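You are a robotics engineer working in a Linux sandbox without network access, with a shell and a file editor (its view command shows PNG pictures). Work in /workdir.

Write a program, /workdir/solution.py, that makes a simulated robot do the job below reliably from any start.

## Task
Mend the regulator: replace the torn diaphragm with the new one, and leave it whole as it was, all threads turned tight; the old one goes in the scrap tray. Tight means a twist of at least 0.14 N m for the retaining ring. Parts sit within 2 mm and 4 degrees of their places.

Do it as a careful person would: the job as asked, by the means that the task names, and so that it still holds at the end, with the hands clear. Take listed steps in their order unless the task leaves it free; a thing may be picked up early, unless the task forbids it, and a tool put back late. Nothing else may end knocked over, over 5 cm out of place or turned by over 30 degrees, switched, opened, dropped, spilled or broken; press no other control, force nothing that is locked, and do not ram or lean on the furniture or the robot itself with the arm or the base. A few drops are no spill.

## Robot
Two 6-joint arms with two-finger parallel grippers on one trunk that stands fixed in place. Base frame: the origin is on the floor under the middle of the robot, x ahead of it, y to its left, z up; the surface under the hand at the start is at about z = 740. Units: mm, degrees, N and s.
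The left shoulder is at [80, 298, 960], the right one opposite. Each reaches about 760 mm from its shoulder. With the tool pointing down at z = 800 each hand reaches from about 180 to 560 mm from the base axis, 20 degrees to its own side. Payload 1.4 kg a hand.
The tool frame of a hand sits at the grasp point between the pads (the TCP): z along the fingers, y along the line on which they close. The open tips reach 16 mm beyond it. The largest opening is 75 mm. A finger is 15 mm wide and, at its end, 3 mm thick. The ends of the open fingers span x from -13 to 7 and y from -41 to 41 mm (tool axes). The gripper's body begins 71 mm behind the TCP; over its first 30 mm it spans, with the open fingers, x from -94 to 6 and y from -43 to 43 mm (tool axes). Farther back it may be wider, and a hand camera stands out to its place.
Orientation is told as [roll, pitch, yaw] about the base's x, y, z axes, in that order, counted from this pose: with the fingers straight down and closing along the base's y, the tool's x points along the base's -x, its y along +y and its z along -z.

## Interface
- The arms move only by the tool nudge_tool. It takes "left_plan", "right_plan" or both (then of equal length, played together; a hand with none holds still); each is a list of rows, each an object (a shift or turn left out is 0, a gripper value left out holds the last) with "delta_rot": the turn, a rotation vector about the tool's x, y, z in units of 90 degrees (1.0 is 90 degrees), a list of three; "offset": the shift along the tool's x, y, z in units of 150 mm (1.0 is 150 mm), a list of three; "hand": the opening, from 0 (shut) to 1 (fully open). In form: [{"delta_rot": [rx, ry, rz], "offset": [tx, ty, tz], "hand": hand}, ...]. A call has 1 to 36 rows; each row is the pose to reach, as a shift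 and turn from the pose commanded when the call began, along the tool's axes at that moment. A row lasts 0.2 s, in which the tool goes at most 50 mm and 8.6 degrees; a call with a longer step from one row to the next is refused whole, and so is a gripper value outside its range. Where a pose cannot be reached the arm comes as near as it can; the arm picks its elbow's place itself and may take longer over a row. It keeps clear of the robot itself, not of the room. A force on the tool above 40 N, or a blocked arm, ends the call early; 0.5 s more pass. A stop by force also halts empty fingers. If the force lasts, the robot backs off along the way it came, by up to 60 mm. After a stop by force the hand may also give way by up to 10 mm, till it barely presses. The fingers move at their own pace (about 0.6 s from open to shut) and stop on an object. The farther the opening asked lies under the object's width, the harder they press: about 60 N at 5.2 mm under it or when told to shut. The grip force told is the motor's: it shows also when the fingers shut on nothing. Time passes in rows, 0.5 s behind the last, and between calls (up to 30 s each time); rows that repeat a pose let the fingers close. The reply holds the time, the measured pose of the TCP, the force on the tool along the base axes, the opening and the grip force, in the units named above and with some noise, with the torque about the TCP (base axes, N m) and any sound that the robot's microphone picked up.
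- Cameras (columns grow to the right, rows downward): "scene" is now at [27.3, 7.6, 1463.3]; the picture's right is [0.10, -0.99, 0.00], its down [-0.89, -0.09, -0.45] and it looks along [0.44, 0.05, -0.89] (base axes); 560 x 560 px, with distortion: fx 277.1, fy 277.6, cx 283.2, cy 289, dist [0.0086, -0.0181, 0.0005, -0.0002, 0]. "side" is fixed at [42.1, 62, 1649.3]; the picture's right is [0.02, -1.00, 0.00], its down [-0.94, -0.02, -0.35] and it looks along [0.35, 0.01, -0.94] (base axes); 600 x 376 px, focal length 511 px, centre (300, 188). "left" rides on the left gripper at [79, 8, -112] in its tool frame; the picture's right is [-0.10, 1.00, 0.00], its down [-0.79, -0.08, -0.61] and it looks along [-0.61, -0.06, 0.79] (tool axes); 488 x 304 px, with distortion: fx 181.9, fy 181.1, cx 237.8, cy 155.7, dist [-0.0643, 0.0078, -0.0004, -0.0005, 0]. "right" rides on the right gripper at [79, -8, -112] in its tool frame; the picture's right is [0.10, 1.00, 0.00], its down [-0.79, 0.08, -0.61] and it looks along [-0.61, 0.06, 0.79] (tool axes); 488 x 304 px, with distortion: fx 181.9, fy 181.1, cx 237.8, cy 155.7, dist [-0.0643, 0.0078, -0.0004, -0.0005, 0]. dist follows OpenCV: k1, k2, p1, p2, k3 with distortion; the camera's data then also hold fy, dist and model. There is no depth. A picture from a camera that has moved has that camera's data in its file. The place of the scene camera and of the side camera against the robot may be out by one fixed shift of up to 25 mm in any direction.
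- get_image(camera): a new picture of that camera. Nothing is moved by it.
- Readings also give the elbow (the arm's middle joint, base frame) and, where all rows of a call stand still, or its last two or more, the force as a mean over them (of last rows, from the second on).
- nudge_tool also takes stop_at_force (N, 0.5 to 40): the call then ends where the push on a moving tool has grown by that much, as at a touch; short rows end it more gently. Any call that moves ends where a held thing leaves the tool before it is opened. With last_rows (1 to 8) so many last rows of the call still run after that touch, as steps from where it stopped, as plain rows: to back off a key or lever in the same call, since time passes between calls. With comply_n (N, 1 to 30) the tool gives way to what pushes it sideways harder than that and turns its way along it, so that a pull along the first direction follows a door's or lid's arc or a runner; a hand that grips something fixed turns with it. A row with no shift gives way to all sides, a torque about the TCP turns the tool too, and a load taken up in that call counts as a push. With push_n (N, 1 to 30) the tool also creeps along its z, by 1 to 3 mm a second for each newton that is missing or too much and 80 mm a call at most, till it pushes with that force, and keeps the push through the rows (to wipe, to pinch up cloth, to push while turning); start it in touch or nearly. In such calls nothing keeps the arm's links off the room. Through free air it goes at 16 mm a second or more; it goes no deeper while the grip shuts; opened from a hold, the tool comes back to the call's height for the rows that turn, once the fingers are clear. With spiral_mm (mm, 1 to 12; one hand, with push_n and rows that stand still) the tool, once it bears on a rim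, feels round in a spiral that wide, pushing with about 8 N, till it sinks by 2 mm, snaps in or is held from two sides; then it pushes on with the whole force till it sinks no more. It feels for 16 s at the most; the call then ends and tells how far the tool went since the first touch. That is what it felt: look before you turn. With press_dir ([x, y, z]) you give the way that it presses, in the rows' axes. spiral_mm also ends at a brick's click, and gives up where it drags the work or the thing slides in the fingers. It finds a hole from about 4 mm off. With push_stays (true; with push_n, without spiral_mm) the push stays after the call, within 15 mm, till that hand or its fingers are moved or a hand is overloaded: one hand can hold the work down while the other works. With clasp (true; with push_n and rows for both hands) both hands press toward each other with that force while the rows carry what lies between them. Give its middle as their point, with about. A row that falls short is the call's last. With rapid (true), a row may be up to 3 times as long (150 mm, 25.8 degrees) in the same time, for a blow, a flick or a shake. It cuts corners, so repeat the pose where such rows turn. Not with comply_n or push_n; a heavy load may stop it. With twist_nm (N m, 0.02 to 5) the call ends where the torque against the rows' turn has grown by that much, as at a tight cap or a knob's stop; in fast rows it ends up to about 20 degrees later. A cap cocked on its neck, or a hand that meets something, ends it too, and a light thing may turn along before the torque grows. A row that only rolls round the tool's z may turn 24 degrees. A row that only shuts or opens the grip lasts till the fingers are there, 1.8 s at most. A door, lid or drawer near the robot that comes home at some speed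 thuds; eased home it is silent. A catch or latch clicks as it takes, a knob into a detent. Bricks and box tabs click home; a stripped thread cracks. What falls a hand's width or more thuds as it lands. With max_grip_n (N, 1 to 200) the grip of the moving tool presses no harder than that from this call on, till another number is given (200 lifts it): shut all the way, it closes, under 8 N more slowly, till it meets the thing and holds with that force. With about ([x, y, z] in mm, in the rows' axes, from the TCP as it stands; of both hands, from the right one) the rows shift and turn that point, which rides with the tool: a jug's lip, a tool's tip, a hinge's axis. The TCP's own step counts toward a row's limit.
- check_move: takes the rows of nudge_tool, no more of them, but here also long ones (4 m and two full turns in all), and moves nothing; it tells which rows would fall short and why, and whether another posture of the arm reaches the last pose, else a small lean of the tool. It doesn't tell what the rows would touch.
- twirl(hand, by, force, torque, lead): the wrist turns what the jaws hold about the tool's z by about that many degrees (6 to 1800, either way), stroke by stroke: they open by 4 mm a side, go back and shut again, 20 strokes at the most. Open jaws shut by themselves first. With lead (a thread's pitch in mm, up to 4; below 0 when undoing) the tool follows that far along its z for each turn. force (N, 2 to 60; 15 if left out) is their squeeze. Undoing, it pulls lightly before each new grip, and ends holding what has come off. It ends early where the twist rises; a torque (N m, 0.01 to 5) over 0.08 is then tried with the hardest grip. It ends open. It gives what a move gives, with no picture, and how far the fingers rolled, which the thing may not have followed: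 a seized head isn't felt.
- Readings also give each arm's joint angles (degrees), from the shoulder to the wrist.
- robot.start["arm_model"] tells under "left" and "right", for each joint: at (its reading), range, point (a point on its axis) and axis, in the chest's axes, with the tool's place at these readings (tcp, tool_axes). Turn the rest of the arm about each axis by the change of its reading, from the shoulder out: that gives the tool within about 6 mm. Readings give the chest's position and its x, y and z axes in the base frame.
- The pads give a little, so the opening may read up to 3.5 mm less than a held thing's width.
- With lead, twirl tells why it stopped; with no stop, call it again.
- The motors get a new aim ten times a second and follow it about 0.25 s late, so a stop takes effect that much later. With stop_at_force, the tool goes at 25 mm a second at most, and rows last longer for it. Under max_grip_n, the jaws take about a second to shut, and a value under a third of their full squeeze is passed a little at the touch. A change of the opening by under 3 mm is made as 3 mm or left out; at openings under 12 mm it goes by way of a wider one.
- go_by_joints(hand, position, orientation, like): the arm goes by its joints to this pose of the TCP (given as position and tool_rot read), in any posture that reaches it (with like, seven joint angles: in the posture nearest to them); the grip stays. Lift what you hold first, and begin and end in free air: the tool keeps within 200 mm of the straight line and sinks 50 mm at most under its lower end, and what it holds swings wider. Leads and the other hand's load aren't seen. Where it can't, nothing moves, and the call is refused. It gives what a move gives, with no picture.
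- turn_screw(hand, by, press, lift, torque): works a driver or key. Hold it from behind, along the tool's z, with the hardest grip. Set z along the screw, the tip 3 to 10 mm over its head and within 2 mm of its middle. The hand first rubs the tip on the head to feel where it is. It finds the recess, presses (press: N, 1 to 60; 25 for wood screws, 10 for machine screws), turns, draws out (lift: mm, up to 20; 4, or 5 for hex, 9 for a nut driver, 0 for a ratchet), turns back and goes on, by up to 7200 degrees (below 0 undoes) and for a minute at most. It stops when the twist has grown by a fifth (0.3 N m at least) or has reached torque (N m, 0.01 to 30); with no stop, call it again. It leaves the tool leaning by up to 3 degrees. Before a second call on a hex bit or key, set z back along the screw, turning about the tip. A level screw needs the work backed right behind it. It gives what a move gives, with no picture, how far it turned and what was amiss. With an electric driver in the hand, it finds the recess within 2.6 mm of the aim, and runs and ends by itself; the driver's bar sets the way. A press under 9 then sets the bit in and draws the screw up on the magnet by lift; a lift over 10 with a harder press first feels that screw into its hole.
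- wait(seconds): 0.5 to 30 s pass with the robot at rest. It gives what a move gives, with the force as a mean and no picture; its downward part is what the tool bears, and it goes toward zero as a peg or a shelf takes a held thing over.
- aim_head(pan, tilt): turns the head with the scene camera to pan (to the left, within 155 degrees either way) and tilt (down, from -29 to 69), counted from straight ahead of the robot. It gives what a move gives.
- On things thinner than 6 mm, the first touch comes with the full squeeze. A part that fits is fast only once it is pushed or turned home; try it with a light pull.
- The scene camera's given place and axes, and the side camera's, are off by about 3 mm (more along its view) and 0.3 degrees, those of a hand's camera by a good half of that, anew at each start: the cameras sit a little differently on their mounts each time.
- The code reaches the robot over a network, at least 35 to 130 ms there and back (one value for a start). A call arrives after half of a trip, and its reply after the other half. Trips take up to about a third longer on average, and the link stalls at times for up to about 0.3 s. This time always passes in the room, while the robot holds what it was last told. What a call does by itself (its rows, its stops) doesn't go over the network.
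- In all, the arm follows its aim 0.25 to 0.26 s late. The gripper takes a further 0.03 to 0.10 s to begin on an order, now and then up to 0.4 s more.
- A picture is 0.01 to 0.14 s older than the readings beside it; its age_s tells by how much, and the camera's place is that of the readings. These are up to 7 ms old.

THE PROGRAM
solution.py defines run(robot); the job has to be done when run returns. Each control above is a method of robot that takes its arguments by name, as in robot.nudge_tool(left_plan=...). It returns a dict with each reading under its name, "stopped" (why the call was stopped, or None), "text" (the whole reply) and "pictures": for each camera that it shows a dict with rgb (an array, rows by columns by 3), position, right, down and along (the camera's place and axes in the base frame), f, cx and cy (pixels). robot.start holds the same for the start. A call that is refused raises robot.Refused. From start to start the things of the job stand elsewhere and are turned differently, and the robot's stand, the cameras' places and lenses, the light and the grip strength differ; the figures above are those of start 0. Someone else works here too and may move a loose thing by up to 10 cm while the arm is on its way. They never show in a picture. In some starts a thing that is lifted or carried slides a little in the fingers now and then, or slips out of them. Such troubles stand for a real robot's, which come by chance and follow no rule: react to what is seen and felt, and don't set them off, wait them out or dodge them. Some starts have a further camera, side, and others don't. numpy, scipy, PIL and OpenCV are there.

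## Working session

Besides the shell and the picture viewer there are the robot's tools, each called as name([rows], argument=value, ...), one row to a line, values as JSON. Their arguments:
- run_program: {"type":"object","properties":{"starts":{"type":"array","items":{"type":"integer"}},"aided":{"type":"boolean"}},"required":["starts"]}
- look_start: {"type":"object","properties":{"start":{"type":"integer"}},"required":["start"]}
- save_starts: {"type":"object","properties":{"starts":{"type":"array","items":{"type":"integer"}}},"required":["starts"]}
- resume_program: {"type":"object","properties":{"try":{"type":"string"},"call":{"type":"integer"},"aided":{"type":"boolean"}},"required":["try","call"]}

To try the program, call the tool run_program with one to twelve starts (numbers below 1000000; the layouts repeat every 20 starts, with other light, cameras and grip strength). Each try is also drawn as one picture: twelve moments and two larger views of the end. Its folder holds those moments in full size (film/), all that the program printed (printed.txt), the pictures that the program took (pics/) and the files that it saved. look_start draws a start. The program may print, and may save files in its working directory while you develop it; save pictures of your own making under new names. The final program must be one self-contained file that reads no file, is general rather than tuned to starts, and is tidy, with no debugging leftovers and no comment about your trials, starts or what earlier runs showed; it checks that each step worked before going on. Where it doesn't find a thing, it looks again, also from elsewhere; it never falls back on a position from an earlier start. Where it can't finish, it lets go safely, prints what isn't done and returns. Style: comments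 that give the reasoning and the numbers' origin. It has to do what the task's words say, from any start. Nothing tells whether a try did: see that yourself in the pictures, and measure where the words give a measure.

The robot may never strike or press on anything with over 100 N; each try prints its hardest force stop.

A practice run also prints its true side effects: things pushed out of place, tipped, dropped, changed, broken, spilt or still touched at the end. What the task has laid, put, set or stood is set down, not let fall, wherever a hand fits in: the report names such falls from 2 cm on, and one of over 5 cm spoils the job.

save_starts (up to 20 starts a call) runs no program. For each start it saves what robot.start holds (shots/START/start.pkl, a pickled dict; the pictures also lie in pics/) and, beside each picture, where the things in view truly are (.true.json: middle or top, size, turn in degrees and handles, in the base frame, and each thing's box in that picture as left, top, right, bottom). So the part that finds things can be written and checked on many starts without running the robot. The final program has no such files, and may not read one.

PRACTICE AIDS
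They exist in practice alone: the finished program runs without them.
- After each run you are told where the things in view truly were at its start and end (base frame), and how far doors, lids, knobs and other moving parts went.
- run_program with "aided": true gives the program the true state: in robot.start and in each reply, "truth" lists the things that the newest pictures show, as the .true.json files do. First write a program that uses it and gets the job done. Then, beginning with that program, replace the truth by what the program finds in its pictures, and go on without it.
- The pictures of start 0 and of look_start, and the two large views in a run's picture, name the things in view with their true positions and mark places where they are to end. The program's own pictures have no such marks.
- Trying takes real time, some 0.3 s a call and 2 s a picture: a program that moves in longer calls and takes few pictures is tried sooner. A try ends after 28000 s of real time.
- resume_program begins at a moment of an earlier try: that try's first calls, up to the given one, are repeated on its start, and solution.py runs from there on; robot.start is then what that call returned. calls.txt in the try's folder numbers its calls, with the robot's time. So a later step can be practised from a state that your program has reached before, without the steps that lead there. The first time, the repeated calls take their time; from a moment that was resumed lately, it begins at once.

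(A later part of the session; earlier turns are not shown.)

```bash
cd /workdir; cat src/e_arm.py src/f_job.py
```

```text
# --------------------------------------------------------------------- the arms

JOINTS = [0, 1, 3, 4, 5, 6]                             # the third reading is no joint
PLAY = np.array([.13, .39, .23, .23, .1, .19])          # degrees by which friction holds a joint back
STIFFNESS = np.array([75., 75, 75, 10, 10, 10])         # N m per radian, from pressing with known bends
MID_POSTURE = np.array([0., 45, 85, 35, 90, 0])
GRIP_POINT = np.array([.5, 0, 12])                      # between the pads, 4 mm from their tips
# The arm's errors and their likely sizes: joint zeros, their drift with posture, a part that is
# new in each posture, the arm's place against the mat, and the camera's shift and turn on the hand.
ZERO, DRIFT, LOCAL, BASE, MOUNT, TURN = (slice(a, b) for a, b in
                                         ((0, 6), (6, 12), (12, 18), (18, 21), (21, 24), (24, 27)))
SPREAD = np.r_[[2.5] * 6, [.7] * 6, [.12] * 6, [15, 15, 2], [1.7, 1, 2], [.2] * 3]


class Arm:
    """One arm, told to move its true grip point; it learns its errors from each picture."""

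    def __init__(self, job, side):
        self.job, self.side = job, side
        model = job.reading['arm_model'][side]
        chest, axes = np.array(job.reading['chest position']), np.array(job.reading['chest axes']).T
        self.q0 = np.array(model['at'])[JOINTS]
        self.range = np.array(model['range'])[JOINTS]
        self.points = np.array(model['point'])[JOINTS] @ axes.T + chest
        self.axes = np.array(model['axis'])[JOINTS] @ axes.T
        self.axes /= np.linalg.norm(self.axes, axis=1)[:, None]
        self.tcp = axes @ model['tcp'] + chest
        self.tool = Rotation.from_matrix(axes @ np.array(model['tool_axes']).T).as_matrix()
        self.forget()
        self.start_from_reading()

    def forget(self):
        self.errors, self.covariance, self.calibrated = np.zeros(27), np.diag(SPREAD ** 2), False
        self.q_seen, self.edges = self.q0, 0        # the posture of the last picture, and its edge points that fitted

    def read(self, name):
        return np.array(self.job.reading[self.side + '_' + name], float)

    @property
    def q(self):
        return self.read('joint angles')[JOINTS]

    def chain(self, q):
        """TCP, tool axes, and each joint's point and axis, as the robot reckons them."""
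        R, t, points, axes = np.eye(3), np.zeros(3), [], []
        for axis, point, angle in zip(self.axes, self.points, q - self.q0):
            points.append(R @ point + t)
            axes.append(R @ axis)
            turn = rot(axis * angle)
            t, R = t + R @ (point - turn @ point), R @ turn
        return R @ self.tcp + t, R @ self.tool, np.array(points), np.array(axes)

    def true_chain(self, q):
        e = self.errors
        tcp, R, points, axes = self.chain(q + e[ZERO] + e[DRIFT] * np.radians(q - MID_POSTURE) + e[LOCAL])
        return tcp + e[BASE], R, points + e[BASE], axes

    def corrected(self, place, axes):
        """A frame on the hand, as read, carried over to where it truly is."""
        (tcp, R), (true_tcp, true_R) = self.chain(self.q)[:2], self.true_chain(self.q)[:2]
        return true_tcp + true_R @ R.T @ (place - tcp), true_R @ R.T @ axes

    def read_pose(self):
        turn = Rotation.from_euler('xyz', self.read('tool_rot'), degrees=True).as_matrix()
        return self.read('position'), turn @ down(0, 0)

    def pose(self):
        return self.corrected(*self.read_pose())

    def at(self):
        """The true grip point and tool axes."""
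        tcp, R = self.pose()
        return tcp + R @ GRIP_POINT, R

    def aimed(self):
        tcp, R = self.true_chain(self.aim)[:2]
        return tcp + R @ GRIP_POINT, R

    def solve(self, point, R, q):
        """Joint readings near q that bring the grip point to this pose, and whether they do."""
        for _ in range(20):
            tcp, now, points, axes = self.true_chain(q)
            miss = np.r_[point - R @ GRIP_POINT - tcp, rotvec(R @ now.T)]
            if abs(miss).max() < .02:
                break
            J = np.r_[np.radians(np.cross(axes, tcp - points)).T, axes.T]
            step = np.linalg.solve(J.T @ J + 1e-3 * np.eye(6), J.T @ miss)
            q = q + step * min(1, 25 / abs(step).max())
        return q, abs(miss).max() < .5

    def bearing(self, point):
        """The yaw at which the wrist stands straight over this point."""
        way = point - self.points[0]
        return np.degrees(np.arctan2(way[1], way[0]))

    def can_reach(self, point, yaw, lean):
        R = down(yaw, lean)
        q, solved = self.solve(point, R, np.r_[self.axes[0, 2] * self.bearing(point), MID_POSTURE[1:]])
        camera = point + R @ [79, 0, -124]
        # Keep the elbow bent, all joints off their stops, and the camera off the robot's own plate.
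        return (solved and q[2] > 32 and (q > self.range[:, 0] + 4).all() and (q < self.range[:, 1] - 4).all()
                and (camera[0] > 195 or camera[2] > 925))

    # Moving.  Rows count from the last command, so that is kept here; it leads
    # the aim by the joints' play and by the bend that gives the wanted push.

    def start_from_reading(self):
        self.command, self.aim = self.read_pose(), self.solve(*self.at(), self.q)[0]
        self.lead, self.bias, self.push = np.zeros(6), np.zeros(6), 0

    def follow(self, path, hold=0):
        """Run through (grip point, tool axes, downward push) and rest for hold rows."""
        (tcp0, R0), rows = self.command, []
        aim, lead, touching = self.aim, self.lead, self.push > 0 or path[-1][2] > 0
        for point, R, push in path:
            q, solved = self.solve(point, R, aim)
            if not solved:
                raise Trouble('the %s hand does not reach' % self.side)
            aim, lead = q, np.clip(lead + 2 * (q - aim), -PLAY, PLAY)
            points, axes = self.true_chain(q)[2:]
            J = np.r_[np.cross(axes, point - points).T, axes.T]
            # The first newtons come from aiming straight down, 2 mm each, as there may be no touch
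            # yet.  The rest come from the joint bends that give a force with no sideways part.
            light = min(push, 3)
            bend = np.linalg.solve(J, [0, 0, -2 * light, 0, 0, 0]) - J[2] * (push - light) / 1000 / STIFFNESS
            tcp, R = self.chain(q + lead + self.bias + np.degrees(bend))[:2]
            rows.append({'offset': list(R0.T @ (tcp - tcp0) / 150), 'delta_rot': list(rotvec(R0.T @ R) / 90)})
        turns = np.diff([[0, 0, 0]] + [row['delta_rot'] for row in rows], axis=0)
        stopped = self.job.call('nudge_tool', **{self.side + '_plan': rows + rows[-1:] * hold},
                                rapid=bool(np.linalg.norm(turns, axis=1).max() > 8 / 90))
        self.command, self.aim, self.lead, self.push = (tcp, R), aim, lead, push
        self.check(stopped)
        if not touching:
            self.bias = self.bias + .4 * np.clip(aim - self.solve(*self.at(), self.q)[0], -1, 1)

    def check(self, stopped):
        if stopped:
            self.start_from_reading()       # a stop sets the command to the measured pose
            raise (Slipped if 'left the tool' in stopped else Trouble)(stopped)

    def move(self, point, R, push=0, step=25, turn_step=16, hold=0):
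        """A straight move, in rows of at most step mm and turn_step degrees."""
        (start, R0), push0 = self.aimed(), self.push
        # The yaw is taken the way round that the wrist can go: through the arm's own bearing.
        yaw0, yaw = wrap(yaw_of(R0), self.bearing(start)), wrap(yaw_of(R), self.bearing(point))
        tilt = rotvec(R0.T @ rot((yaw0 - yaw) * UP) @ R)
        count = int(np.ceil(max(1, np.linalg.norm(point - start) / step, abs(push - push0) / 6,
                                (abs(yaw - yaw0) + np.linalg.norm(tilt)) / turn_step)))
        path = [(start + (point - start) * s, rot((yaw - yaw0) * s * UP) @ R0 @ rot(tilt * s),
                 push0 + (push - push0) * s) for s in np.arange(1, count + 1) / count]
        for first in range(0, count, 32):
            self.follow(path[first:first + 32], hold)

    def settle(self, point, R, within=.8, step=20):
        """Move, then correct for what friction has kept back."""
        for _ in range(5):
            self.move(point, R, step=step)
            miss = self.at()[0] - point
            if np.hypot(*miss[:2]) < within and abs(miss[2]) < 1.5 * within:
                break

    def relax(self):
        """Stop pushing, and stay where the hand is."""
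        point, R = self.aimed()
        self.move(level(point, self.at()[0][2] + .15 * self.push), R)   # links give 0.15 mm per N, unread
        self.move(*self.at())

    def jaws(self, opening, squeeze=200):
        """Open or shut; returns the width reached."""
        for _ in range(4):
            width = self.read('width')
            if abs(width - opening) < 1.5:
                break
            self.check(self.job.call('nudge_tool', **{self.side + '_plan': [{'hand': opening / 75}]},
                                     max_grip_n=squeeze))
            if abs(self.read('width') - width) < .5 or self.read('grasp_force') > .8 * min(squeeze, 50):
                break
        return self.read('width')

    def park(self):
        """Up and out to its own side, clear of the work and of the head camera's view."""
        point, R = self.aimed()
        if point[2] < 850:
            self.move(level(point, 860), R)
        self.move(np.array([300, 370 * np.sign(self.points[0, 1]), 950]), down(0, 0), step=35)

    # Seeing.

    def place_camera(self, view, given):
        """Set the view's pose from the arm's errors; returns its derivatives by them."""
        t, R = self.corrected(*given)
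        _, tool, points, axes = self.true_chain(self.q)
        view.t, view.R = t + tool @ self.errors[MOUNT], rot(tool @ self.errors[TURN]) @ R
        J = np.zeros((6, 27))
        J[:, ZERO] = J[:, LOCAL] = np.r_[np.radians(np.cross(axes, view.t - points)).T, axes.T]
        J[:, DRIFT] = J[:, ZERO] * np.radians(self.q - MID_POSTURE)
        J[:3, BASE], J[:3, MOUNT], J[3:, TURN] = np.eye(3), tool, tool
        return J

    def learn(self, view, given, find_edges, reaches, on_hand):
        """One step of an iterated Kalman filter, with edges sought ever closer."""
        prior, certainty = self.errors, np.linalg.inv(self.covariance)
        for reach in reaches:
            J = self.place_camera(view, given)
            points, seen, normal, weight = find_edges(reach)
            for scale in np.repeat([reach / 1.5, reach / 3, reach / 6], 2):
                tcp, R = self.pose()
                residual, A = misfit(view, tcp + points @ R.T if on_hand else points, seen, normal)
                A = A @ J
                if on_hand:
                    A[:, :MOUNT.start] = 0      # the fingers move with the camera
                w = .6 * weight * robust(residual, scale)
                H = A.T @ (A * w[:, None]) + certainty
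                self.errors = self.errors - np.linalg.solve(H, A.T @ (w * residual) + certainty @ (self.errors - prior))
                J = self.place_camera(view, given)
        self.covariance = np.linalg.inv(H)
        return int((abs(residual) < .7).sum())

    def look(self, fingers=False):
        """A picture with its true camera pose."""
        view = self.job.picture(self.side)
        given = view.t, view.R
        kept = np.ones(27)
        kept[LOCAL] = np.exp(-abs(self.q - self.q_seen).max() / 15)
        self.q_seen, self.errors = self.q, self.errors * kept
        self.covariance = self.covariance * np.outer(kept, kept) + np.diag(SPREAD ** 2 * (1 - kept ** 2))
        if fingers:
            self.learn(view, given, lambda reach: finger_edges(view, *self.pose(), self.read('width'), reach),
                       (9, 5, 3), True)
        J = self.place_camera(view, given)
        doubt = np.sqrt(np.diag(J @ self.covariance @ J.T)[3:].max())
        mat = self.job.bench.mat
        self.edges = self.learn(view, given, lambda reach: mat_edges(view, mat, reach),
                                (48, 16, 6, 3) if doubt > 1.2 else (10, 4, 3), False)
        view.like = likeness(view, mat, self.pose() + (self.read('width'),))
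        return view

    def calibrate(self, centre):
        """Four pictures from well above the work, with the wrist turned differently."""
        yaw = self.bearing(centre)
        centre = self.points[0] + heading(yaw) * np.clip(apart(centre, self.points[0]), 380, 470)
        for back, z, turn, opening in ((50, 910, 0, 75), (50, 870, 40, 30), (50, 870, -40, 30), (0, 840, 0, 75)):
            self.move(level(centre - back * heading(yaw), z), down(yaw + turn, 13), step=35)
            self.jaws(opening)
            self.look(fingers=True)
        if self.edges < 30:
            self.forget()
            raise Trouble("the %s hand's camera does not find the mat's edges" % self.side)
        self.calibrated = True


# ---------------------------------------------------------------------- the job

LEANS = (13, 20, 26, 32)        # 13 degrees sets the fingertips' corner down; more reaches farther
RUN_PUSH = 10.                  # N that keep the case still while the ring runs free
FIRM_PUSH = 27.                 # the mat then holds about 0.26 N m
MOST_PUSH = 36.                 # the robot stops at 40 N
TIGHT = .2                      # the 0.14 N m asked, and a margin for the wrist's friction
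TIP = 8.                        # degrees: puts a part's low edge 3 mm under its middle


class Job:
    def __init__(self, robot):
        self.robot, self.reading = robot, robot.start
        self.arms = [Arm(self, 'left'), Arm(self, 'right')]
        self.arm = None                 # the one at work; the other is parked
        self.bench = None
        self.held = None                # the part that is being carried
        self.hang = np.zeros(3)         # its foot from the grip point, in the tool's axes
        self.first_hang = None          # the same when it was taken
        self.lean = None                # the tool's lean at which it is level
        self.crooked = False            # whether it has slid or tipped in the fingers since

    def call(self, name, **arguments):
        self.reading = getattr(self.robot, name)(**arguments)
        return self.reading['stopped']

    def picture(self, camera):
        return View(self.robot.get_image(camera=camera)['pictures'][camera])

    # Looking.

    def survey(self):
        """Find the mat and the things on it with the head camera; the hand cameras refine that later."""
        for arm in self.arms:
            arm.park()
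        for pan, tilt in ((0, 62), (12, 54), (-12, 68)):
            self.call('aim_head', pan=pan, tilt=tilt)
            view = self.picture('scene')
            mat = find_mat(view)
            if mat:
                bench, view.like = Bench(mat), likeness(view, mat)
                if all(bench.observe(view, name, 290) for name in ('case', 'tray', 'new')):
< truncated lines 294-346 >
...y in one place' % TITLES[name])

    # Choosing a hand and its attitude.

    def use_hand(self, *points):
        """The hand at work if it reaches these points easily, else the one that is nearer."""
        reach = {arm: max(apart(point, arm.points[0]) for point in points) for arm in self.arms}
        arm = self.arm if self.arm and reach[self.arm] < 490 else min(self.arms, key=reach.get)
        if arm is not self.arm or not arm.calibrated:
            if self.arm and self.arm is not arm:
                self.arm.park()
            self.arm = arm
            if not arm.calibrated:
                arm.calibrate(self.bench.place('case'))
            self.travel(level(points[0], 850), self.attitude(points[0], self.lean_for(*points)))

    def yaw_for(self, point, lean):
        bearing = self.arm.bearing(point)
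        for turn in (0, 25, -25, 50, -50, 75, -75):
            if all(self.arm.can_reach(level(point, z), bearing + turn, lean) for z in (point[2] + 10, 835)):
                return bearing + turn
        return None

    def lean_for(self, *points):
        """A carried part has to stay level, so one lean serves for a whole carry."""
        for lean in LEANS:
            if all(self.yaw_for(point, lean) is not None for point in points):
                return lean
        raise Trouble('the work is out of reach')

    def attitude(self, point, lean=None):
        yaw = self.yaw_for(point, lean or self.lean)
        if yaw is None:
            raise Trouble('the work is out of reach')
        return down(yaw, lean or self.lean)

    def swing_for(self):
        """The lean and half stroke with which the wrist can go round the ring."""
        ring = self.bench.place('ring')
        for lean, swing in ((13, 88), (13, 66), (20, 66), (26, 55), (32, 44), (32, 30)):
            if all(self.arm.can_reach(level(ring, z), self.arm.bearing(ring) + turn, lean)
                   for turn in (-swing, 0, swing) for z in (785, 825)):
                return lean, swing
        raise Trouble('the ring is out of reach')

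    def travel(self, point, R):
        """Up if need be, across, and down."""
        start, R0 = self.arm.aimed()
        clear = self.bench.top() + 5 + (-(R @ self.hang)[2] if self.held else 8)
        if apart(start, point) > 12:
            if start[2] < clear - 1:
                self.go(level(start, clear), R0, step=10)
            if point[2] < clear - 1:
                self.go(level(point, clear), R)
        self.go(point, R)

    def go(self, point, R, **options):
        self.arm.move(point, R, **options)
        if self.held and not self.grips():
            raise Slipped('the %s has left the fingers' % TITLES[self.held])

    def grips(self):
        return self.arm.read('width') > PARTS[self.held].width - 5

    # Taking and putting.

    def grasp(self, name, attitude, heights=(32, 16)):
        """Come down on the part, looking on the way, and shut the fingers on it."""
        part, arm = PARTS[name], self.arm
        arm.jaws(part.opening)
        for height in heights:
            R = self.hover(name, part.grip + height, attitude)
        # The fingertip's corner is 3 mm beyond and 6 mm beside the grip point: 4.3 mm down at 13 degrees.
        lean = np.arccos(-R[2, 2])
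        arm.settle(self.bench.place(name) + UP * (part.grip + 3 * np.cos(lean) + 6 * np.sin(lean) - 4.3), R, step=8)
        if abs(arm.jaws(0, part.squeeze) - part.width) > 2.5:
            raise Trouble('the fingers get no proper hold of the %s' % TITLES[name])

    def release(self, opening, rise):
        self.arm.relax()
        if self.held:
            self.bench.loosen(self.held, self.in_hand()[0].foot)
        self.held, self.hang = None, np.zeros(3)
        self.arm.jaws(opening)
        point, R = self.arm.aimed()
        self.go(point + rise * UP, R, step=8)

    def take(self, name):
        bench = self.bench
        self.grasp(name, self.attitude)
        (point, R), foot, case = self.arm.at(), bench.place(name), bench.place('case')
        threaded = name == 'ring' and name in bench.stack
        self.held, self.crooked = name, False
        self.hang = self.first_hang = R.T @ (foot - point) * [1, 0, 1]      # the jaws centre it
        bench.loosen(name, foot)
        self.go(point + 12 * UP, R, step=4)
        # A case that has risen with the ring is seen some 8 mm farther off.
        if threaded and not (bench.observe(self.look(), 'case', 20, self.in_hand())
                             and apart(case, bench.place('case')) < 5):
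            self.go(point, R, push=2, step=3)
            self.release(75, 24)
            bench.join(name)
            bench.undone -= 90
            raise Trouble('the retaining ring is still on its thread')

    def set_down(self, foot, R):
        self.go(foot - R @ self.hang + 6 * UP, R, step=8)
        self.go(foot - R @ self.hang, R, push=3, step=3)    # the push finds the surface within 6 mm
        self.release(PARTS[self.held].opening, 32)

    def lay_aside(self):
        """Set the carried part on the mat: near the case, within easy reach, with room for the open fingers."""
        bench, case = self.bench, self.bench.place('case')
        spots = bench.mat.points(np.stack(np.meshgrid(*[np.arange(45 - half, half - 44, 5) for half in MAT_HALF]), -1))
        spots = spots.reshape(-1, 3)
        cost = (apart(spots, case) + 3 * np.maximum(0, abs(apart(spots, self.arm.points[0]) - 380) - 70)
                + 3 * np.maximum(0, 320 - spots[:, 0]))
        taken = [(case, 48), (case - 45 * heading(bench.case_yaw()), 32), (bench.place('tray'), 71), (bench.stand, 23)]
        taken += [(bench.place(name), PARTS[name].radius) for name in bench.rests if name != self.held]
        for _ in range(5):
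            room = np.min([apart(spots, centre) - radius for centre, radius in taken], 0)
            spot = spots[np.argmin(cost + 10 * np.maximum(0, 62 - room))]
            if self.yaw_for(spot, self.lean) is not None:
                R = self.attitude(spot)
                self.travel(level(spot, bench.top() + 5) - R @ self.hang, R)
                if is_bare(self.look(), spot, self.in_hand()):
                    return self.set_down(spot, R)
            taken.append((spot, 0))
        raise Trouble('there is no free place on the mat')

    def seat(self):
        """Put the carried part in or on the neck, whose play of half a millimetre is finer than the aim.

        Tipped, its low edge passes the rim some millimetres off.  Sliding then takes that
        edge to the neck's wall, which centres the part, and levelling it brings the rest home.
        """
        name, arm = self.held, self.arm
        for above in (20, 5):
            R = self.hover('case', self.bench.top() + above - MAT_Z, self.attitude)
        if self.crooked:
            raise Trouble('the %s has shifted in the fingers' % TITLES[name])
        centre, yaw = self.bench.place('case'), yaw_of(R)
        tip = TIP if self.lean < 25 and arm.can_reach(level(centre, 795), yaw, self.lean + TIP) else -TIP
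        # More lean lowers the edge toward the robot.  The ring's edge passes outside the neck.
        way = heading(yaw) * np.sign(tip) * (1 if name == 'ring' else -1)

        def pose(along, z, tip):
            R = down(yaw, self.lean + tip)
            return level(centre + along * way, z) - R @ self.hang, R

        back = -3 if name == 'ring' else -3.5
        arm.settle(*pose(back, NECK_Z + 7, tip), step=8)
        self.go(*pose(back, NECK_Z, tip), push=1, step=3)
        self.go(*pose(3, NECK_Z, tip), push=1, step=1.5)
        self.go(*pose(2.5, NECK_Z - 3, 0), push=1, turn_step=2)
        self.go(*pose(0, PARTS[name].seat, 0), push=3, step=1)
        self.release(PARTS[name].opening, 32)

    def check(self, name):
        """See where a part has come to lie."""
        if not self.find(name):
            self.use_hand(self.bench.place(name))
            self.hover(name, 45, lambda point: self.attitude(point, self.lean_for(point)))
        if self.bench.lies_on(name) == 'neck' and self.bench.sits_home(self.look(), name):
            self.bench.join(name)

    def carry(self, name, goal):
        """Bring a part to the mat, the tray or the case, and see that it got there."""
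        bench = self.bench
        if bench.lies_on(name) is None:
            self.check(name)
        if bench.lies_on(name) == 'neck' and goal == 'case':
            self.carry(name, 'mat')         # it lies askew; the mat sets it level again
        if bench.lies_on(name) == goal:
            return
        places = [bench.place(name)] + ([bench.place(goal)] if goal != 'mat' else [])
        self.use_hand(*places)
        self.lean = self.lean_for(*places)
        self.take(name)
        if goal == 'case':
            self.seat()
        elif goal == 'tray':
            R = self.hover('tray', bench.top() + 5 - MAT_Z, self.attitude)
            self.set_down(level(bench.place('tray'), TRAY_FLOOR_Z), R)
        else:
            self.lay_aside()
        self.check(name)
        if bench.lies_on(name) != goal:
            raise Trouble('the %s does not lie as it should' % TITLES[name])

    def recover(self):
        """After trouble: set down what is still carried, open the hand and lift it clear."""
        if self.held and self.grips():
            self.lay_aside()
        elif self.arm:
            if self.held:
                self.bench.loosen(self.held, level(self.arm.at()[0], MAT_Z))
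                self.held = None
            opening = np.clip(self.arm.read('width') + 20, 30, 75)
            self.release(opening, max(0, 830 - self.arm.at()[0][2]))

    # The ring.

    def grasp_ring(self, turn):
        """Take the ring with the wrist wound back; returns its yaw and lean, and how much of the turn it can make."""
        self.use_hand(self.bench.place('case'))
        lean, swing = self.swing_for()
        turn = np.clip(turn, -2 * swing, 2 * swing)
        start = self.arm.bearing(self.bench.place('case')) - turn / 2
        self.grasp('ring', lambda point: down(start, lean), heights=(24,))
        return start, lean, turn

    def release_ring(self):
        self.release(75, 24)
        if not self.find('case'):
            self.hover('case', 65, lambda point: self.attitude(point, self.lean_for(point)))

    def stroke(self, turn, push, until=None):
        """Turn the ring, pressing the case onto the mat, in steps until the twist is reached if one is given.

        Returns whether it was, and the share of the turn that only dragged the case round.
        """
        start, lean, turn = self.grasp_ring(turn)
        arm, bench = self.arm, self.bench
        (point, R), case_yaw, twists = arm.at(), bench.case_yaw(), [0, 0]
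        self.go(point, down(start, lean), push=push)
        steps = int(abs(turn) // 11) if until else 1
        for share in np.arange(1, steps + 1) / steps:
            self.go(point, down(start + turn * share, lean), push=push, hold=3 if until else 0, turn_step=11)
            twists.append(-np.sign(turn) * arm.read('wrist_torque')[2])
            if until and min(twists[-2:]) >= until:
                break
        turned = wrap(yaw_of(arm.at()[1]) - yaw_of(R), turn / 2)
        self.release_ring()
        dragged = wrap(bench.case_yaw() - case_yaw, turned / 2)
        bench.undone += turned - dragged
        return bool(until) and min(twists[-2:]) >= until, dragged / turned

    def take_ring_off(self):
        bench, push = self.bench, FIRM_PUSH
        for _ in range(20):
            if 'ring' not in bench.stack or bench.undone > THREAD_DEGREES + 50:
                return self.carry('ring', 'mat')
            # Short strokes while it is tight, since a ring that sticks only drags the case round.
            turn = 60 if bench.undone < 20 else THREAD_DEGREES + 90 - bench.undone
            dragged = self.stroke(turn, push)[1]
            push = RUN_PUSH if dragged < .5 else min(max(push + 5, FIRM_PUSH), MOST_PUSH)
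        raise Trouble('the retaining ring does not come loose')

    def tighten(self):
        bench, free = self.bench, True
        for _ in range(20):
            if free and bench.undone > 110:
                free = self.stroke(60 - bench.undone, RUN_PUSH)[1] < .3
            # Once it bears, the twist grows by about 0.01 N m a degree until the case slides on the mat.
            elif self.stroke(-360, FIRM_PUSH, until=TIGHT)[0]:
                return
        raise Trouble('the retaining ring does not get tight')

    def square_up(self):
        """Set the regulator back as it stood.  It is lifted for that, so nothing twists the ring."""
        bench = self.bench
        for corrections in range(5):
            home = bench.home or bench.things['case']
            turn = wrap(yaw_of(home.R) - bench.case_yaw())
            if abs(turn) < 3 + 2 * corrections and apart(home.foot, bench.place('case')) < 1.5 + corrections:
                return
            start, lean, turn = self.grasp_ring(turn)
            point = self.arm.at()[0]
            goal = point + bench.home.foot - bench.place('case')
            self.go(point + 5 * UP, down(start, lean), step=3)
            self.arm.settle(goal + 5 * UP, down(start + turn, lean), step=5)
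            self.go(goal, down(start + turn, lean), push=2, step=3)
            self.release_ring()
        raise Trouble('the regulator does not stand as it did')

    def steps(self):
        return [('find the work', self.survey),
                ('take the retaining ring off', self.take_ring_off),
                ('lift the purge cover out', lambda: self.carry('cover', 'mat')),
                ('put the torn diaphragm in the scrap tray', lambda: self.carry('old', 'tray')),
                ('put the new diaphragm in', lambda: self.carry('new', 'case')),
                ('put the purge cover back', lambda: self.carry('cover', 'case')),
                ('set the ring on the neck', lambda: self.carry('ring', 'case')),
                ('turn the ring tight', self.tighten),
                ('set the regulator straight', self.square_up),
                ('take the hands away', lambda: self.arm.park())]

    def attempt(self, step, tries):
        """Tells whether the step got done."""
        for count in range(tries):
            try:
                if count:
                    self.recover()
                step()
                return True
            except (Trouble, self.robot.Refused) as trouble:
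                print('Trouble: %s.' % trouble)
        return False


def run(robot):
    job = Job(robot)
    steps = job.steps()
    for number, (title, step) in enumerate(steps):
        if not job.attempt(step, 7):
            if job.attempt(job.recover, 2) and job.arm:
                job.attempt(job.arm.park, 1)
            print('Not done: %s.' % '; '.join(title for title, _ in steps[number:]))
            return
    print('The regulator is mended and tight, and the torn diaphragm lies in the scrap tray.')
```

```bash
cd /workdir; sed -n 28,100p src/f_job.py; cat src/z_aid.py src/z_seat.py src/z_settle.py; cat dev/d2.py
```

```text
        return View(self.robot.get_image(camera=camera)['pictures'][camera])

    # Looking.

    def survey(self):
        """Find the mat and the things on it with the head camera; the hand cameras refine that later."""
        for arm in self.arms:
            arm.park()
        for pan, tilt in ((0, 62), (12, 54), (-12, 68)):
            self.call('aim_head', pan=pan, tilt=tilt)
            view = self.picture('scene')
            mat = find_mat(view)
            if mat:
                bench, view.like = Bench(mat), likeness(view, mat)
                if all(bench.observe(view, name, 290) for name in ('case', 'tray', 'new')):
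                    self.bench, bench.stand = bench, bench.place('new')
                    return
        raise Trouble('the regulator, the new diaphragm and the tray are not all to be seen')

    def in_hand(self):
        """The carried part, as a list of things that hide others."""
        point, R = self.arm.at()
        return [Thing(SHAPES[self.held], point + R @ self.hang, np.eye(3))] if self.held else []

    def look(self):
        """A picture from the hand; it also tells how the carried part sits in the fingers."""
        view = self.arm.look()
        for thing in self.in_hand():
            point, R = self.arm.at()
            sight = (thing.foot - view.t) / np.linalg.norm(thing.foot - view.t)
            shifts = np.c_[[R[:, 1], np.cross(sight, R[:, 1])], np.zeros((2, 3))]
            behind = self.bench.near(point)
            thing, share = refine(view, [thing], behind, shifts)
            # Flat pads let a round part tip only about the line on which they close.
            tipped = refine(view, [thing], behind, np.r_[shifts, [np.r_[0, 0, 0, 3 * R[:, 1]]]])[0]
            if share > SEEN:
                self.hang = R.T @ (thing.foot - point)
            self.crooked = share < SEEN or tilt(tipped) > 8 or np.linalg.norm(self.hang - self.first_hang) > 5
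        return view

    def find(self, name):
        """Look for a thing.  True if it shows from here, False if only from farther off."""
        if self.bench.observe(self.look(), name, 110, self.in_hand()):
            return True
        point, R = self.arm.aimed()
        self.go(level(point, max(point[2], 865)), R)
        if self.bench.observe(self.look(), name, 200, self.in_hand()):
            return False
        if not self.held:
            self.arm.park()
        view = self.picture('scene')
        align(view, self.bench.mat)
        view.like = likeness(view, self.bench.mat)
        if self.bench.observe(view, name, 400, self.in_hand()):
            return False
        raise Trouble('the %s is nowhere to be seen' % TITLES[name])

    def hover(self, name, above, attitude):
        """Bring the grip point, or the carried part's foot, this far over a thing's foot, wherever that is now."""
        for _ in range(6):
            aim = self.bench.place(name)
            R = attitude(aim)
            self.travel(aim + above * UP - R @ self.hang, R)
            if self.find(name) and np.linalg.norm(aim - self.bench.place(name)) < 4:
                if name == 'case' or name in self.bench.stack:
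                    self.bench.home = self.bench.home or self.bench.things['case']
                return R
        raise Trouble('the %s does not stay in one place' % TITLES[name])

    # Choosing a hand and its attitude.

    def use_hand(self, *points):
        """The hand at work if it reaches these points easily, else the one that is nearer."""


import pickle, time, traceback, copy, sys
np.set_printoptions(precision=1,suppress=True,linewidth=200)
LOG=[]; OUT=[]
def note(*a): OUT.append(' '.join(str(x) for x in a))
_print=print
def print(*a): _print(*a); note('>>',*a)
NAMES={'ring':'retaining ring','cover':'purge cover','old':'torn diaphragm','new':'new diaphragm','case':'regulator case','tray':'scrap tray'}
def true_of(truth,name):
    for t in truth or []:
        if t['name']==NAMES.get(name,name):
            c=np.array(t['centre']); yaw=wrap(t['yaw']+90); c[2]=t['foot_top_z'][0]
            if name=='case': c=c+rot(yaw*UP)@[17,2,0]
            return c,yaw,t['tilt']
def frame_of(truth,mat):
    b=true_of(truth,'regulator job board')
    return None if not b else (lambda p: mat.points((p-b[0])[:2])+UP*(p[2]-MAT_Z))
JOB=[]
_observe,_refine,_sits,_bare=Bench.observe,refine,Bench.sits_home,is_bare
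LAST=[]
def refine(*a): r=_refine(*a); LAST.append(r); return r
def observe(s,view,name,reach,held=()):
    ok=_observe(s,view,name,reach,held); n='case' if name in s.stack else name; th,share=LAST[-1]; j=JOB[0]
    t=true_of(j.truth,n); f=frame_of(j.truth,s.mat); ex=''
    if t and f: ex='err %s tilt %d'%(th.foot-f(t[0]),t[2])+(' yawerr %.0f'%wrap(yaw_of(th.R)-t[1]-s.mat.yaw) if n=='case' else '')
    note('   #%d see'%(len(LOG)-1),n,'OK' if ok else 'MISSED','%.2f'%share,th.foot,'%.0f'%yaw_of(th.R) if n=='case' else s.rests.get(n),ex,'edges',j.arm and j.arm.edges)
    return ok
def sits(s,view,name):
    ok=_sits(s,view,name); t,c=true_of(JOB[0].truth,name),true_of(JOB[0].truth,'case')
    note('  SITS',name,ok,'off %.1f tilt %.1f'%(apart(s.place(name),s.place('case')),tilt(LAST[-1][0])),'true',t and c and (t[0]-c[0],t[2])); return ok
def is_bare(view,spot,held):
    points=grid(spot,24,3); like=sample(view,points)[np.isinf(cast(view.t,points,held)[1])]
    note('   bare %.2f'%(like[:,MAT].sum()/like[:,:MIRROR].sum()),spot); return _bare(view,spot,held)
Bench.observe,Bench.sits_home=observe,sits
_Job=Job
class Job(_Job):
    truth=None; step=''
    def __init__(s,robot): super().__init__(robot); JOB[:]=[s]
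    def call(s,name,**k):
        st=super().call(name,**k); o=s.reading; a,b=o['text'].split('time_s',1); ex=(a+b.split('head pan, tilt')[-1].split(']',1)[-1]).replace('\n',' ; ').strip(' ;')
        if ex: note('   !!',o['time_s'],ex[:300])
        return st
    def picture(s,camera):
        tidy()
        o=s.robot.get_image(camera=camera); s.truth=o.get('truth'); pic=o['pictures'][camera]; v=View(pic); b=s.bench
        LOG.append(dict(cam=camera,pic=dict(pic),view=v,truth=s.truth,step=s.step,held=s.held,hang=s.hang,
            bench=b and dict(mat=(b.mat.centre,b.mat.yaw),things={k:(t.foot,t.R) for k,t in b.things.items()},stack=list(b.stack),rests=dict(b.rests),undone=b.undone,stand=b.stand),
            reading={k:x for k,x in s.reading.items() if k not in('pictures','text','truth','arm_model')}))
        return v
    def look(s):
        n=len(LAST); v=super().look(); LOG[-1]['hand']=s.arm.pose()+(float(s.arm.read('width')),)
        if s.held:
            t=true_of(s.truth,s.held); f=frame_of(s.truth,s.bench.mat)
            note('   #%d held'%(len(LOG)-1),s.held,s.hang,'slid %.1f tilt %.1f share %.2f'%(np.linalg.norm(s.hang-s.first_hang),tilt(LAST[-1][0]),LAST[-2][1]),s.crooked,t and f and 'err %s tilt %d'%(s.in_hand()[0].foot-f(t[0]),t[2]))
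        return v
    def st(s,tag):
        a=s.arm; g,R=a.at(); note('  %-12s t%.0f %s'%(tag,s.reading['time_s'],a.side),g,'aim',g-a.aimed()[0],'yaw %.0f'%yaw_of(R),'F',a.read('force'),'Tz %.2f'%a.read('wrist_torque')[2],'w',a.read('width'),a.read('grasp_force'))
    def go(s,*a,**k):
        super().go(*a,**k)
        if k.get('push'): s.st('push %d'%k['push'])
    def stroke(s,*a,**k):
        r=super().stroke(*a,**k); t,c=true_of(s.truth,'ring'),true_of(s.truth,'case'); note('  STROKE',a,k,r,'undone %.0f'%s.bench.undone,'true rel',t and c and wrap(t[1]-c[1])); return r
    def grasp(s,name,*a,**k): super().grasp(name,*a,**k); s.st('grasp '+name)
    def attempt(s,step,tries):
        note('STEP',s.reading['time_s'],[t for t,_ in s.steps()][min(9,len([o for o in OUT if o.startswith('STEP')]))]); s.step=OUT[-1]; return super().attempt(step,tries)
def tidy():
    for e in LOG[-2:]:
        v=e.pop('view',None)
        if v: e.update(t=v.t,R=v.R)
    open('notes.txt','w').write('\n'.join(OUT)+'\n')
def dump():
    tidy()
    pickle.dump(LOG,open('log.pkl','wb')); open('notes.txt','w').write('\n'.join(OUT)+'\n')
_run=run
def run(robot):
    LOG.append(dict(cam=None,start={k:x for k,x in robot.start.items() if k!='pictures'}))
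    try: _run(robot)
    except Exception: traceback.print_exc(file=sys.stdout)
    dump()


_settle=Arm.settle
def settle(s,point,R,within=.8,step=20):
    ms=[]
    for _ in range(5):
        s.move(point,R,step=step); miss=s.at()[0]-point; ms.append(miss)
        if np.hypot(*miss[:2])<within and abs(miss[2])<1.5*within: break
    s.job.call('wait',seconds=.5); m2=s.at()[0]-point; s.job.call('wait',seconds=1.); note('   settle',*ms,'then',m2,s.at()[0]-point)
Arm.settle=settle
_Job2=Job
class Job(_Job2):
    inject=None
    def hover(s,name,above,attitude):
        R=super().hover(name,above,attitude)
        if s.inject is not None and s.held and name=='case' and above<s.bench.top()+6-MAT_Z:
            h=heading(yaw_of(R)); d=s.inject[0]*h+s.inject[1]*np.cross(UP,h)+s.inject[2]*UP
            f=frame_of(s.truth,s.bench.mat); t,c=true_of(s.truth,s.held),true_of(s.truth,'case')
            own=f and t and c and (f(t[0])-s.in_hand()[0].foot)-(f(c[0])-s.bench.place('case'))
            s.hang=s.hang-R.T@d; s.total=None if own is None else np.array([(own+d)@h,(own+d)@np.cross(UP,h),(own+d)[2]])
        return R
    def trials(s,name,n):
        rng=np.random.default_rng(int(abs(s.bench.stand[1])*100))
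        for k in range(n):
            s.inject=rng.normal(0,1,3)*[2.2,1.8,1.2]; s.total=None
            ok=s.attempt(lambda: s.carry(name,'case'),1)
            t,c=true_of(s.truth,name),true_of(s.truth,'case')
            note('TRIAL',name,'inj',s.inject,'total',s.total,'ok',ok,'true',t and c and (t[0]-c[0],t[2]),'#%d'%(len(LOG)-1)); s.inject=None
            if not ok: s.attempt(s.recover,2)
            s.attempt(lambda: s.carry(name,'mat'),5)
    def steps(s):
        st=super().steps()
        return st[:4]+[('t',lambda: s.trials('new',9)),st[4],('t',lambda: s.trials('cover',9)),st[5],('t',lambda: s.trials('ring',9))]+st[6:]


def settle(s,point,R,flip,n=7,within=.8,step=8,thr=.08):
    ms=[]
    for _ in range(n):
        s.move(point,R,step=step); miss=s.at()[0]-point; ms.append(miss)
        if np.hypot(*miss[:2])<within and abs(miss[2])<1.5*within: break
        e=s.aim-s.solve(*s.at(),s.q)[0]
        if flip>0: s.lead=np.clip(s.lead+flip*PLAY*np.sign(e)*(abs(e)>thr*np.array([1,1,1.5,3,3,5])),-PLAY,PLAY)
        if flip<0: s.lead=np.clip(s.lead-flip*e,-PLAY,PLAY)
    s.job.call('wait',seconds=.5); return len(ms),ms[0],s.at()[0]-point
def run(robot):
    j=Job(robot); j.survey(); c=j.bench.place('case'); j.use_hand(c); a=j.arm; rng=np.random.default_rng(0); res={}
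    for k in range(100):
        flip=(0,1,2,-2,-4)[k%5]
        if k%5==0: p=level(c,825)+rng.uniform(-1,1,3)*[30,60,0]; R=down(a.bearing(p)+rng.choice([0,0,80,-80]),13); p0=p+rng.uniform(-1,1,3)*[40,60,0]+30*UP
        a.move(p0,R); a.move(p+16*UP,R); res.setdefault(flip,[]).append(settle(a,p,R,flip))
    for f,r in res.items():
        e=np.array([x[2] for x in r]); e0=np.array([x[1] for x in r]); h=np.hypot(e[:,0],e[:,1])
        _print(f,'n %.1f'%np.mean([x[0] for x in r]),'first xy %.2f z %.2f'%(np.sqrt((e0[:,:2]**2).sum(1).mean()),np.sqrt((e0[:,2]**2).mean())),'final xy %.2f max %.1f z %.2f %.2f max %.1f'%(np.sqrt((h**2).mean()),h.max(),e[:,2].mean(),e[:,2].std(),abs(e[:,2]).max()))
import pickle,glob,sys,numpy as np,cv2,os,time
sys.path.insert(0,'/workdir/dev')
from viz import savem
np.set_printoptions(precision=2,suppress=True,linewidth=200)
for f in ('a_head.py','b_things.py','c_view.py','d_parts.py'): exec(compile(open('/workdir/src/'+f).read(),f,'exec'))
_a=open('/workdir/src/z_aid.py').read(); exec(_a[_a.index('NAMES='):_a.index('JOB=[]')])
def load(r):
    L=pickle.load(open('/workdir/runs/'+r+'/log.pkl','rb'))
    for k,e in enumerate(L): e['k']=k; e['run']=r
    return L
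def bench_of(e):
    d=e['bench']; b=Bench(Mat(*d['mat'])); b.things={k:Thing(SHAPES[k],*x) for k,x in d['things'].items()}
    b.stack=list(d['stack']); b.rests=dict(d['rests']); b.undone=d['undone']; b.stand=d['stand']; return b
def view_of(e,like=True):
    v=View(e['pic']); v.t,v.R=e['t'],e['R']
    if like: v.like=likeness(v,Mat(*e['bench']['mat']),e.get('hand'))
    return v
def truth_of(e,name):
    t=true_of(e['truth'],name); f=frame_of(e['truth'],Mat(*e['bench']['mat']))
    return t and f and (f(t[0]),t[1],t[2])
def crop(v,p,half=50,sc=4,gamma=.7):
    u=v.project(p); l,t=int(u[0])-half,int(u[1])-half
    im=cv2.copyMakeBorder(v.rgb,400,400,400,400,0)
    l,t=int(np.clip(l,-390,v.rgb.shape[1]+200)),int(np.clip(t,-390,v.rgb.shape[0]+200))
    im=(255*(im[t+400:t+400+2*half,l+400:l+400+2*half]/255)**gamma).astype(np.uint8)
    return cv2.resize(im,None,fx=sc,fy=sc,interpolation=cv2.INTER_CUBIC),(l,t)
def label(im,s): cv2.putText(im,s,(3,14),0,.45,(255,0,255),1,cv2.LINE_AA); return im
def sheet(items,cols=5,half=50,sc=3,fn='/workdir/tmp/a.png'):
    ims=[]; cache={}
    for r,k,n in items:
        e=cache.setdefault(r,None) or cache.__setitem__(r,load(r)) or cache[r]; e=cache[r][k]; v=view_of(e,False)
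        t=truth_of(e,n) if e['truth'] else None; p=t[0] if t else bench_of(e).place(n)
        ims.append(label(crop(v,p+8*UP,half,sc)[0],'%s #%d %s'%(r[9:],k,t and 'z%.0f tilt %d'%(t[0][2],t[2]))))
    savem(ims,cols,fn)
```

```bash
cd /workdir; cat tmp/free.py; echo ------; cat tmp/free2.py; ls runs | tail -20; free -m
```

```text
import sys; sys.path.insert(0,'/workdir/dev')
from d2 import *
out=[]
for r in sys.argv[2:]:
  for e in load(r)[2:]:
    if e['cam']=='scene' or 'hand' not in e or e['held']: continue
    b=bench_of(e); v=None
    for n in b.rests:
        t=truth_of(e,n)
        if not t or apart(t[0],e['hand'][0])>30 or t[2]>90: continue
        if t[2]<2 and e['k']%3: continue
        v=v or view_of(e)
        mid=frame_of(e['truth'],b.mat)(np.array([x for x in e['truth'] if x['name']==NAMES[n]][0]['centre']))
        b.observe(v,'case',10) if apart(t[0],b.place('case'))<70 else 0
        if not b.observe(v,n,110): print('missed',r,e['k'],n,t); continue
        th=b.things[n]; others=b.near(th.foot,but=n); s=(th.foot-v.t)/np.linalg.norm(th.foot-v.t)
        t0=time.time(); g=[Thing(th.pieces,th.foot-s*d,rot(a)) for d in (0,8,16) for a in ([0,0,0],[20,0,0],[-20,0,0],[0,20,0],[0,-20,0])]
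        fr,sh=refine(v,g,others,np.r_[SHIFT,TILT,[np.r_[2*s,0,0,0]]])
        h=PARTS[n].height/2
        out.append(dict(r=r,k=e['k'],n=n,rest=b.rests[n],tt=t[2],reg=th.foot+h*UP-mid,free=fr.foot+h*fr.R[:,2]-mid,dz=fr.foot[2]-th.foot[2],tilt=tilt(fr),t=time.time()-t0))
pickle.dump(out,open('tmp/free%s.pkl'%sys.argv[1],'wb'))
------
import pickle,numpy as np,collections
np.set_printoptions(precision=1,suppress=True,linewidth=200)
out=sum((pickle.load(open('tmp/free%d.pkl'%k,'rb')) for k in(0,1)),[]); G=collections.defaultdict(list)
for o in out:
    if o['tt']<2: G[o['n'],o['rest']].append(np.r_[o['dz'],o['tilt'],o['free']])
    elif o['k']%2==0: print(o['r'][9:],o['k'],o['n'],o['rest'],'true tilt',o['tt'],'reg',o['reg'],'free',o['free'],'dz %.1f tilt %.0f'%(o['dz'],o['tilt']))
for k,g in G.items(): g=np.array(g); print(k,len(g),g.mean(0),g.std(0),abs(g).max(0))
print(np.mean([o['t'] for o in out]))
019_start18
019_start2
020_start20
020_start23
020_start24
020_start25
020_start27
020_start28
020_start29
020_start30
020_start32
020_start37
021_start25
021_start28
022_start23
022_start27
022_start30
022_start32
023_start25
023_start32
               total        used        free      shared  buff/cache   available
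Mem:            3984         358        3399          13         451        3626
Swap:              0           0           0
```

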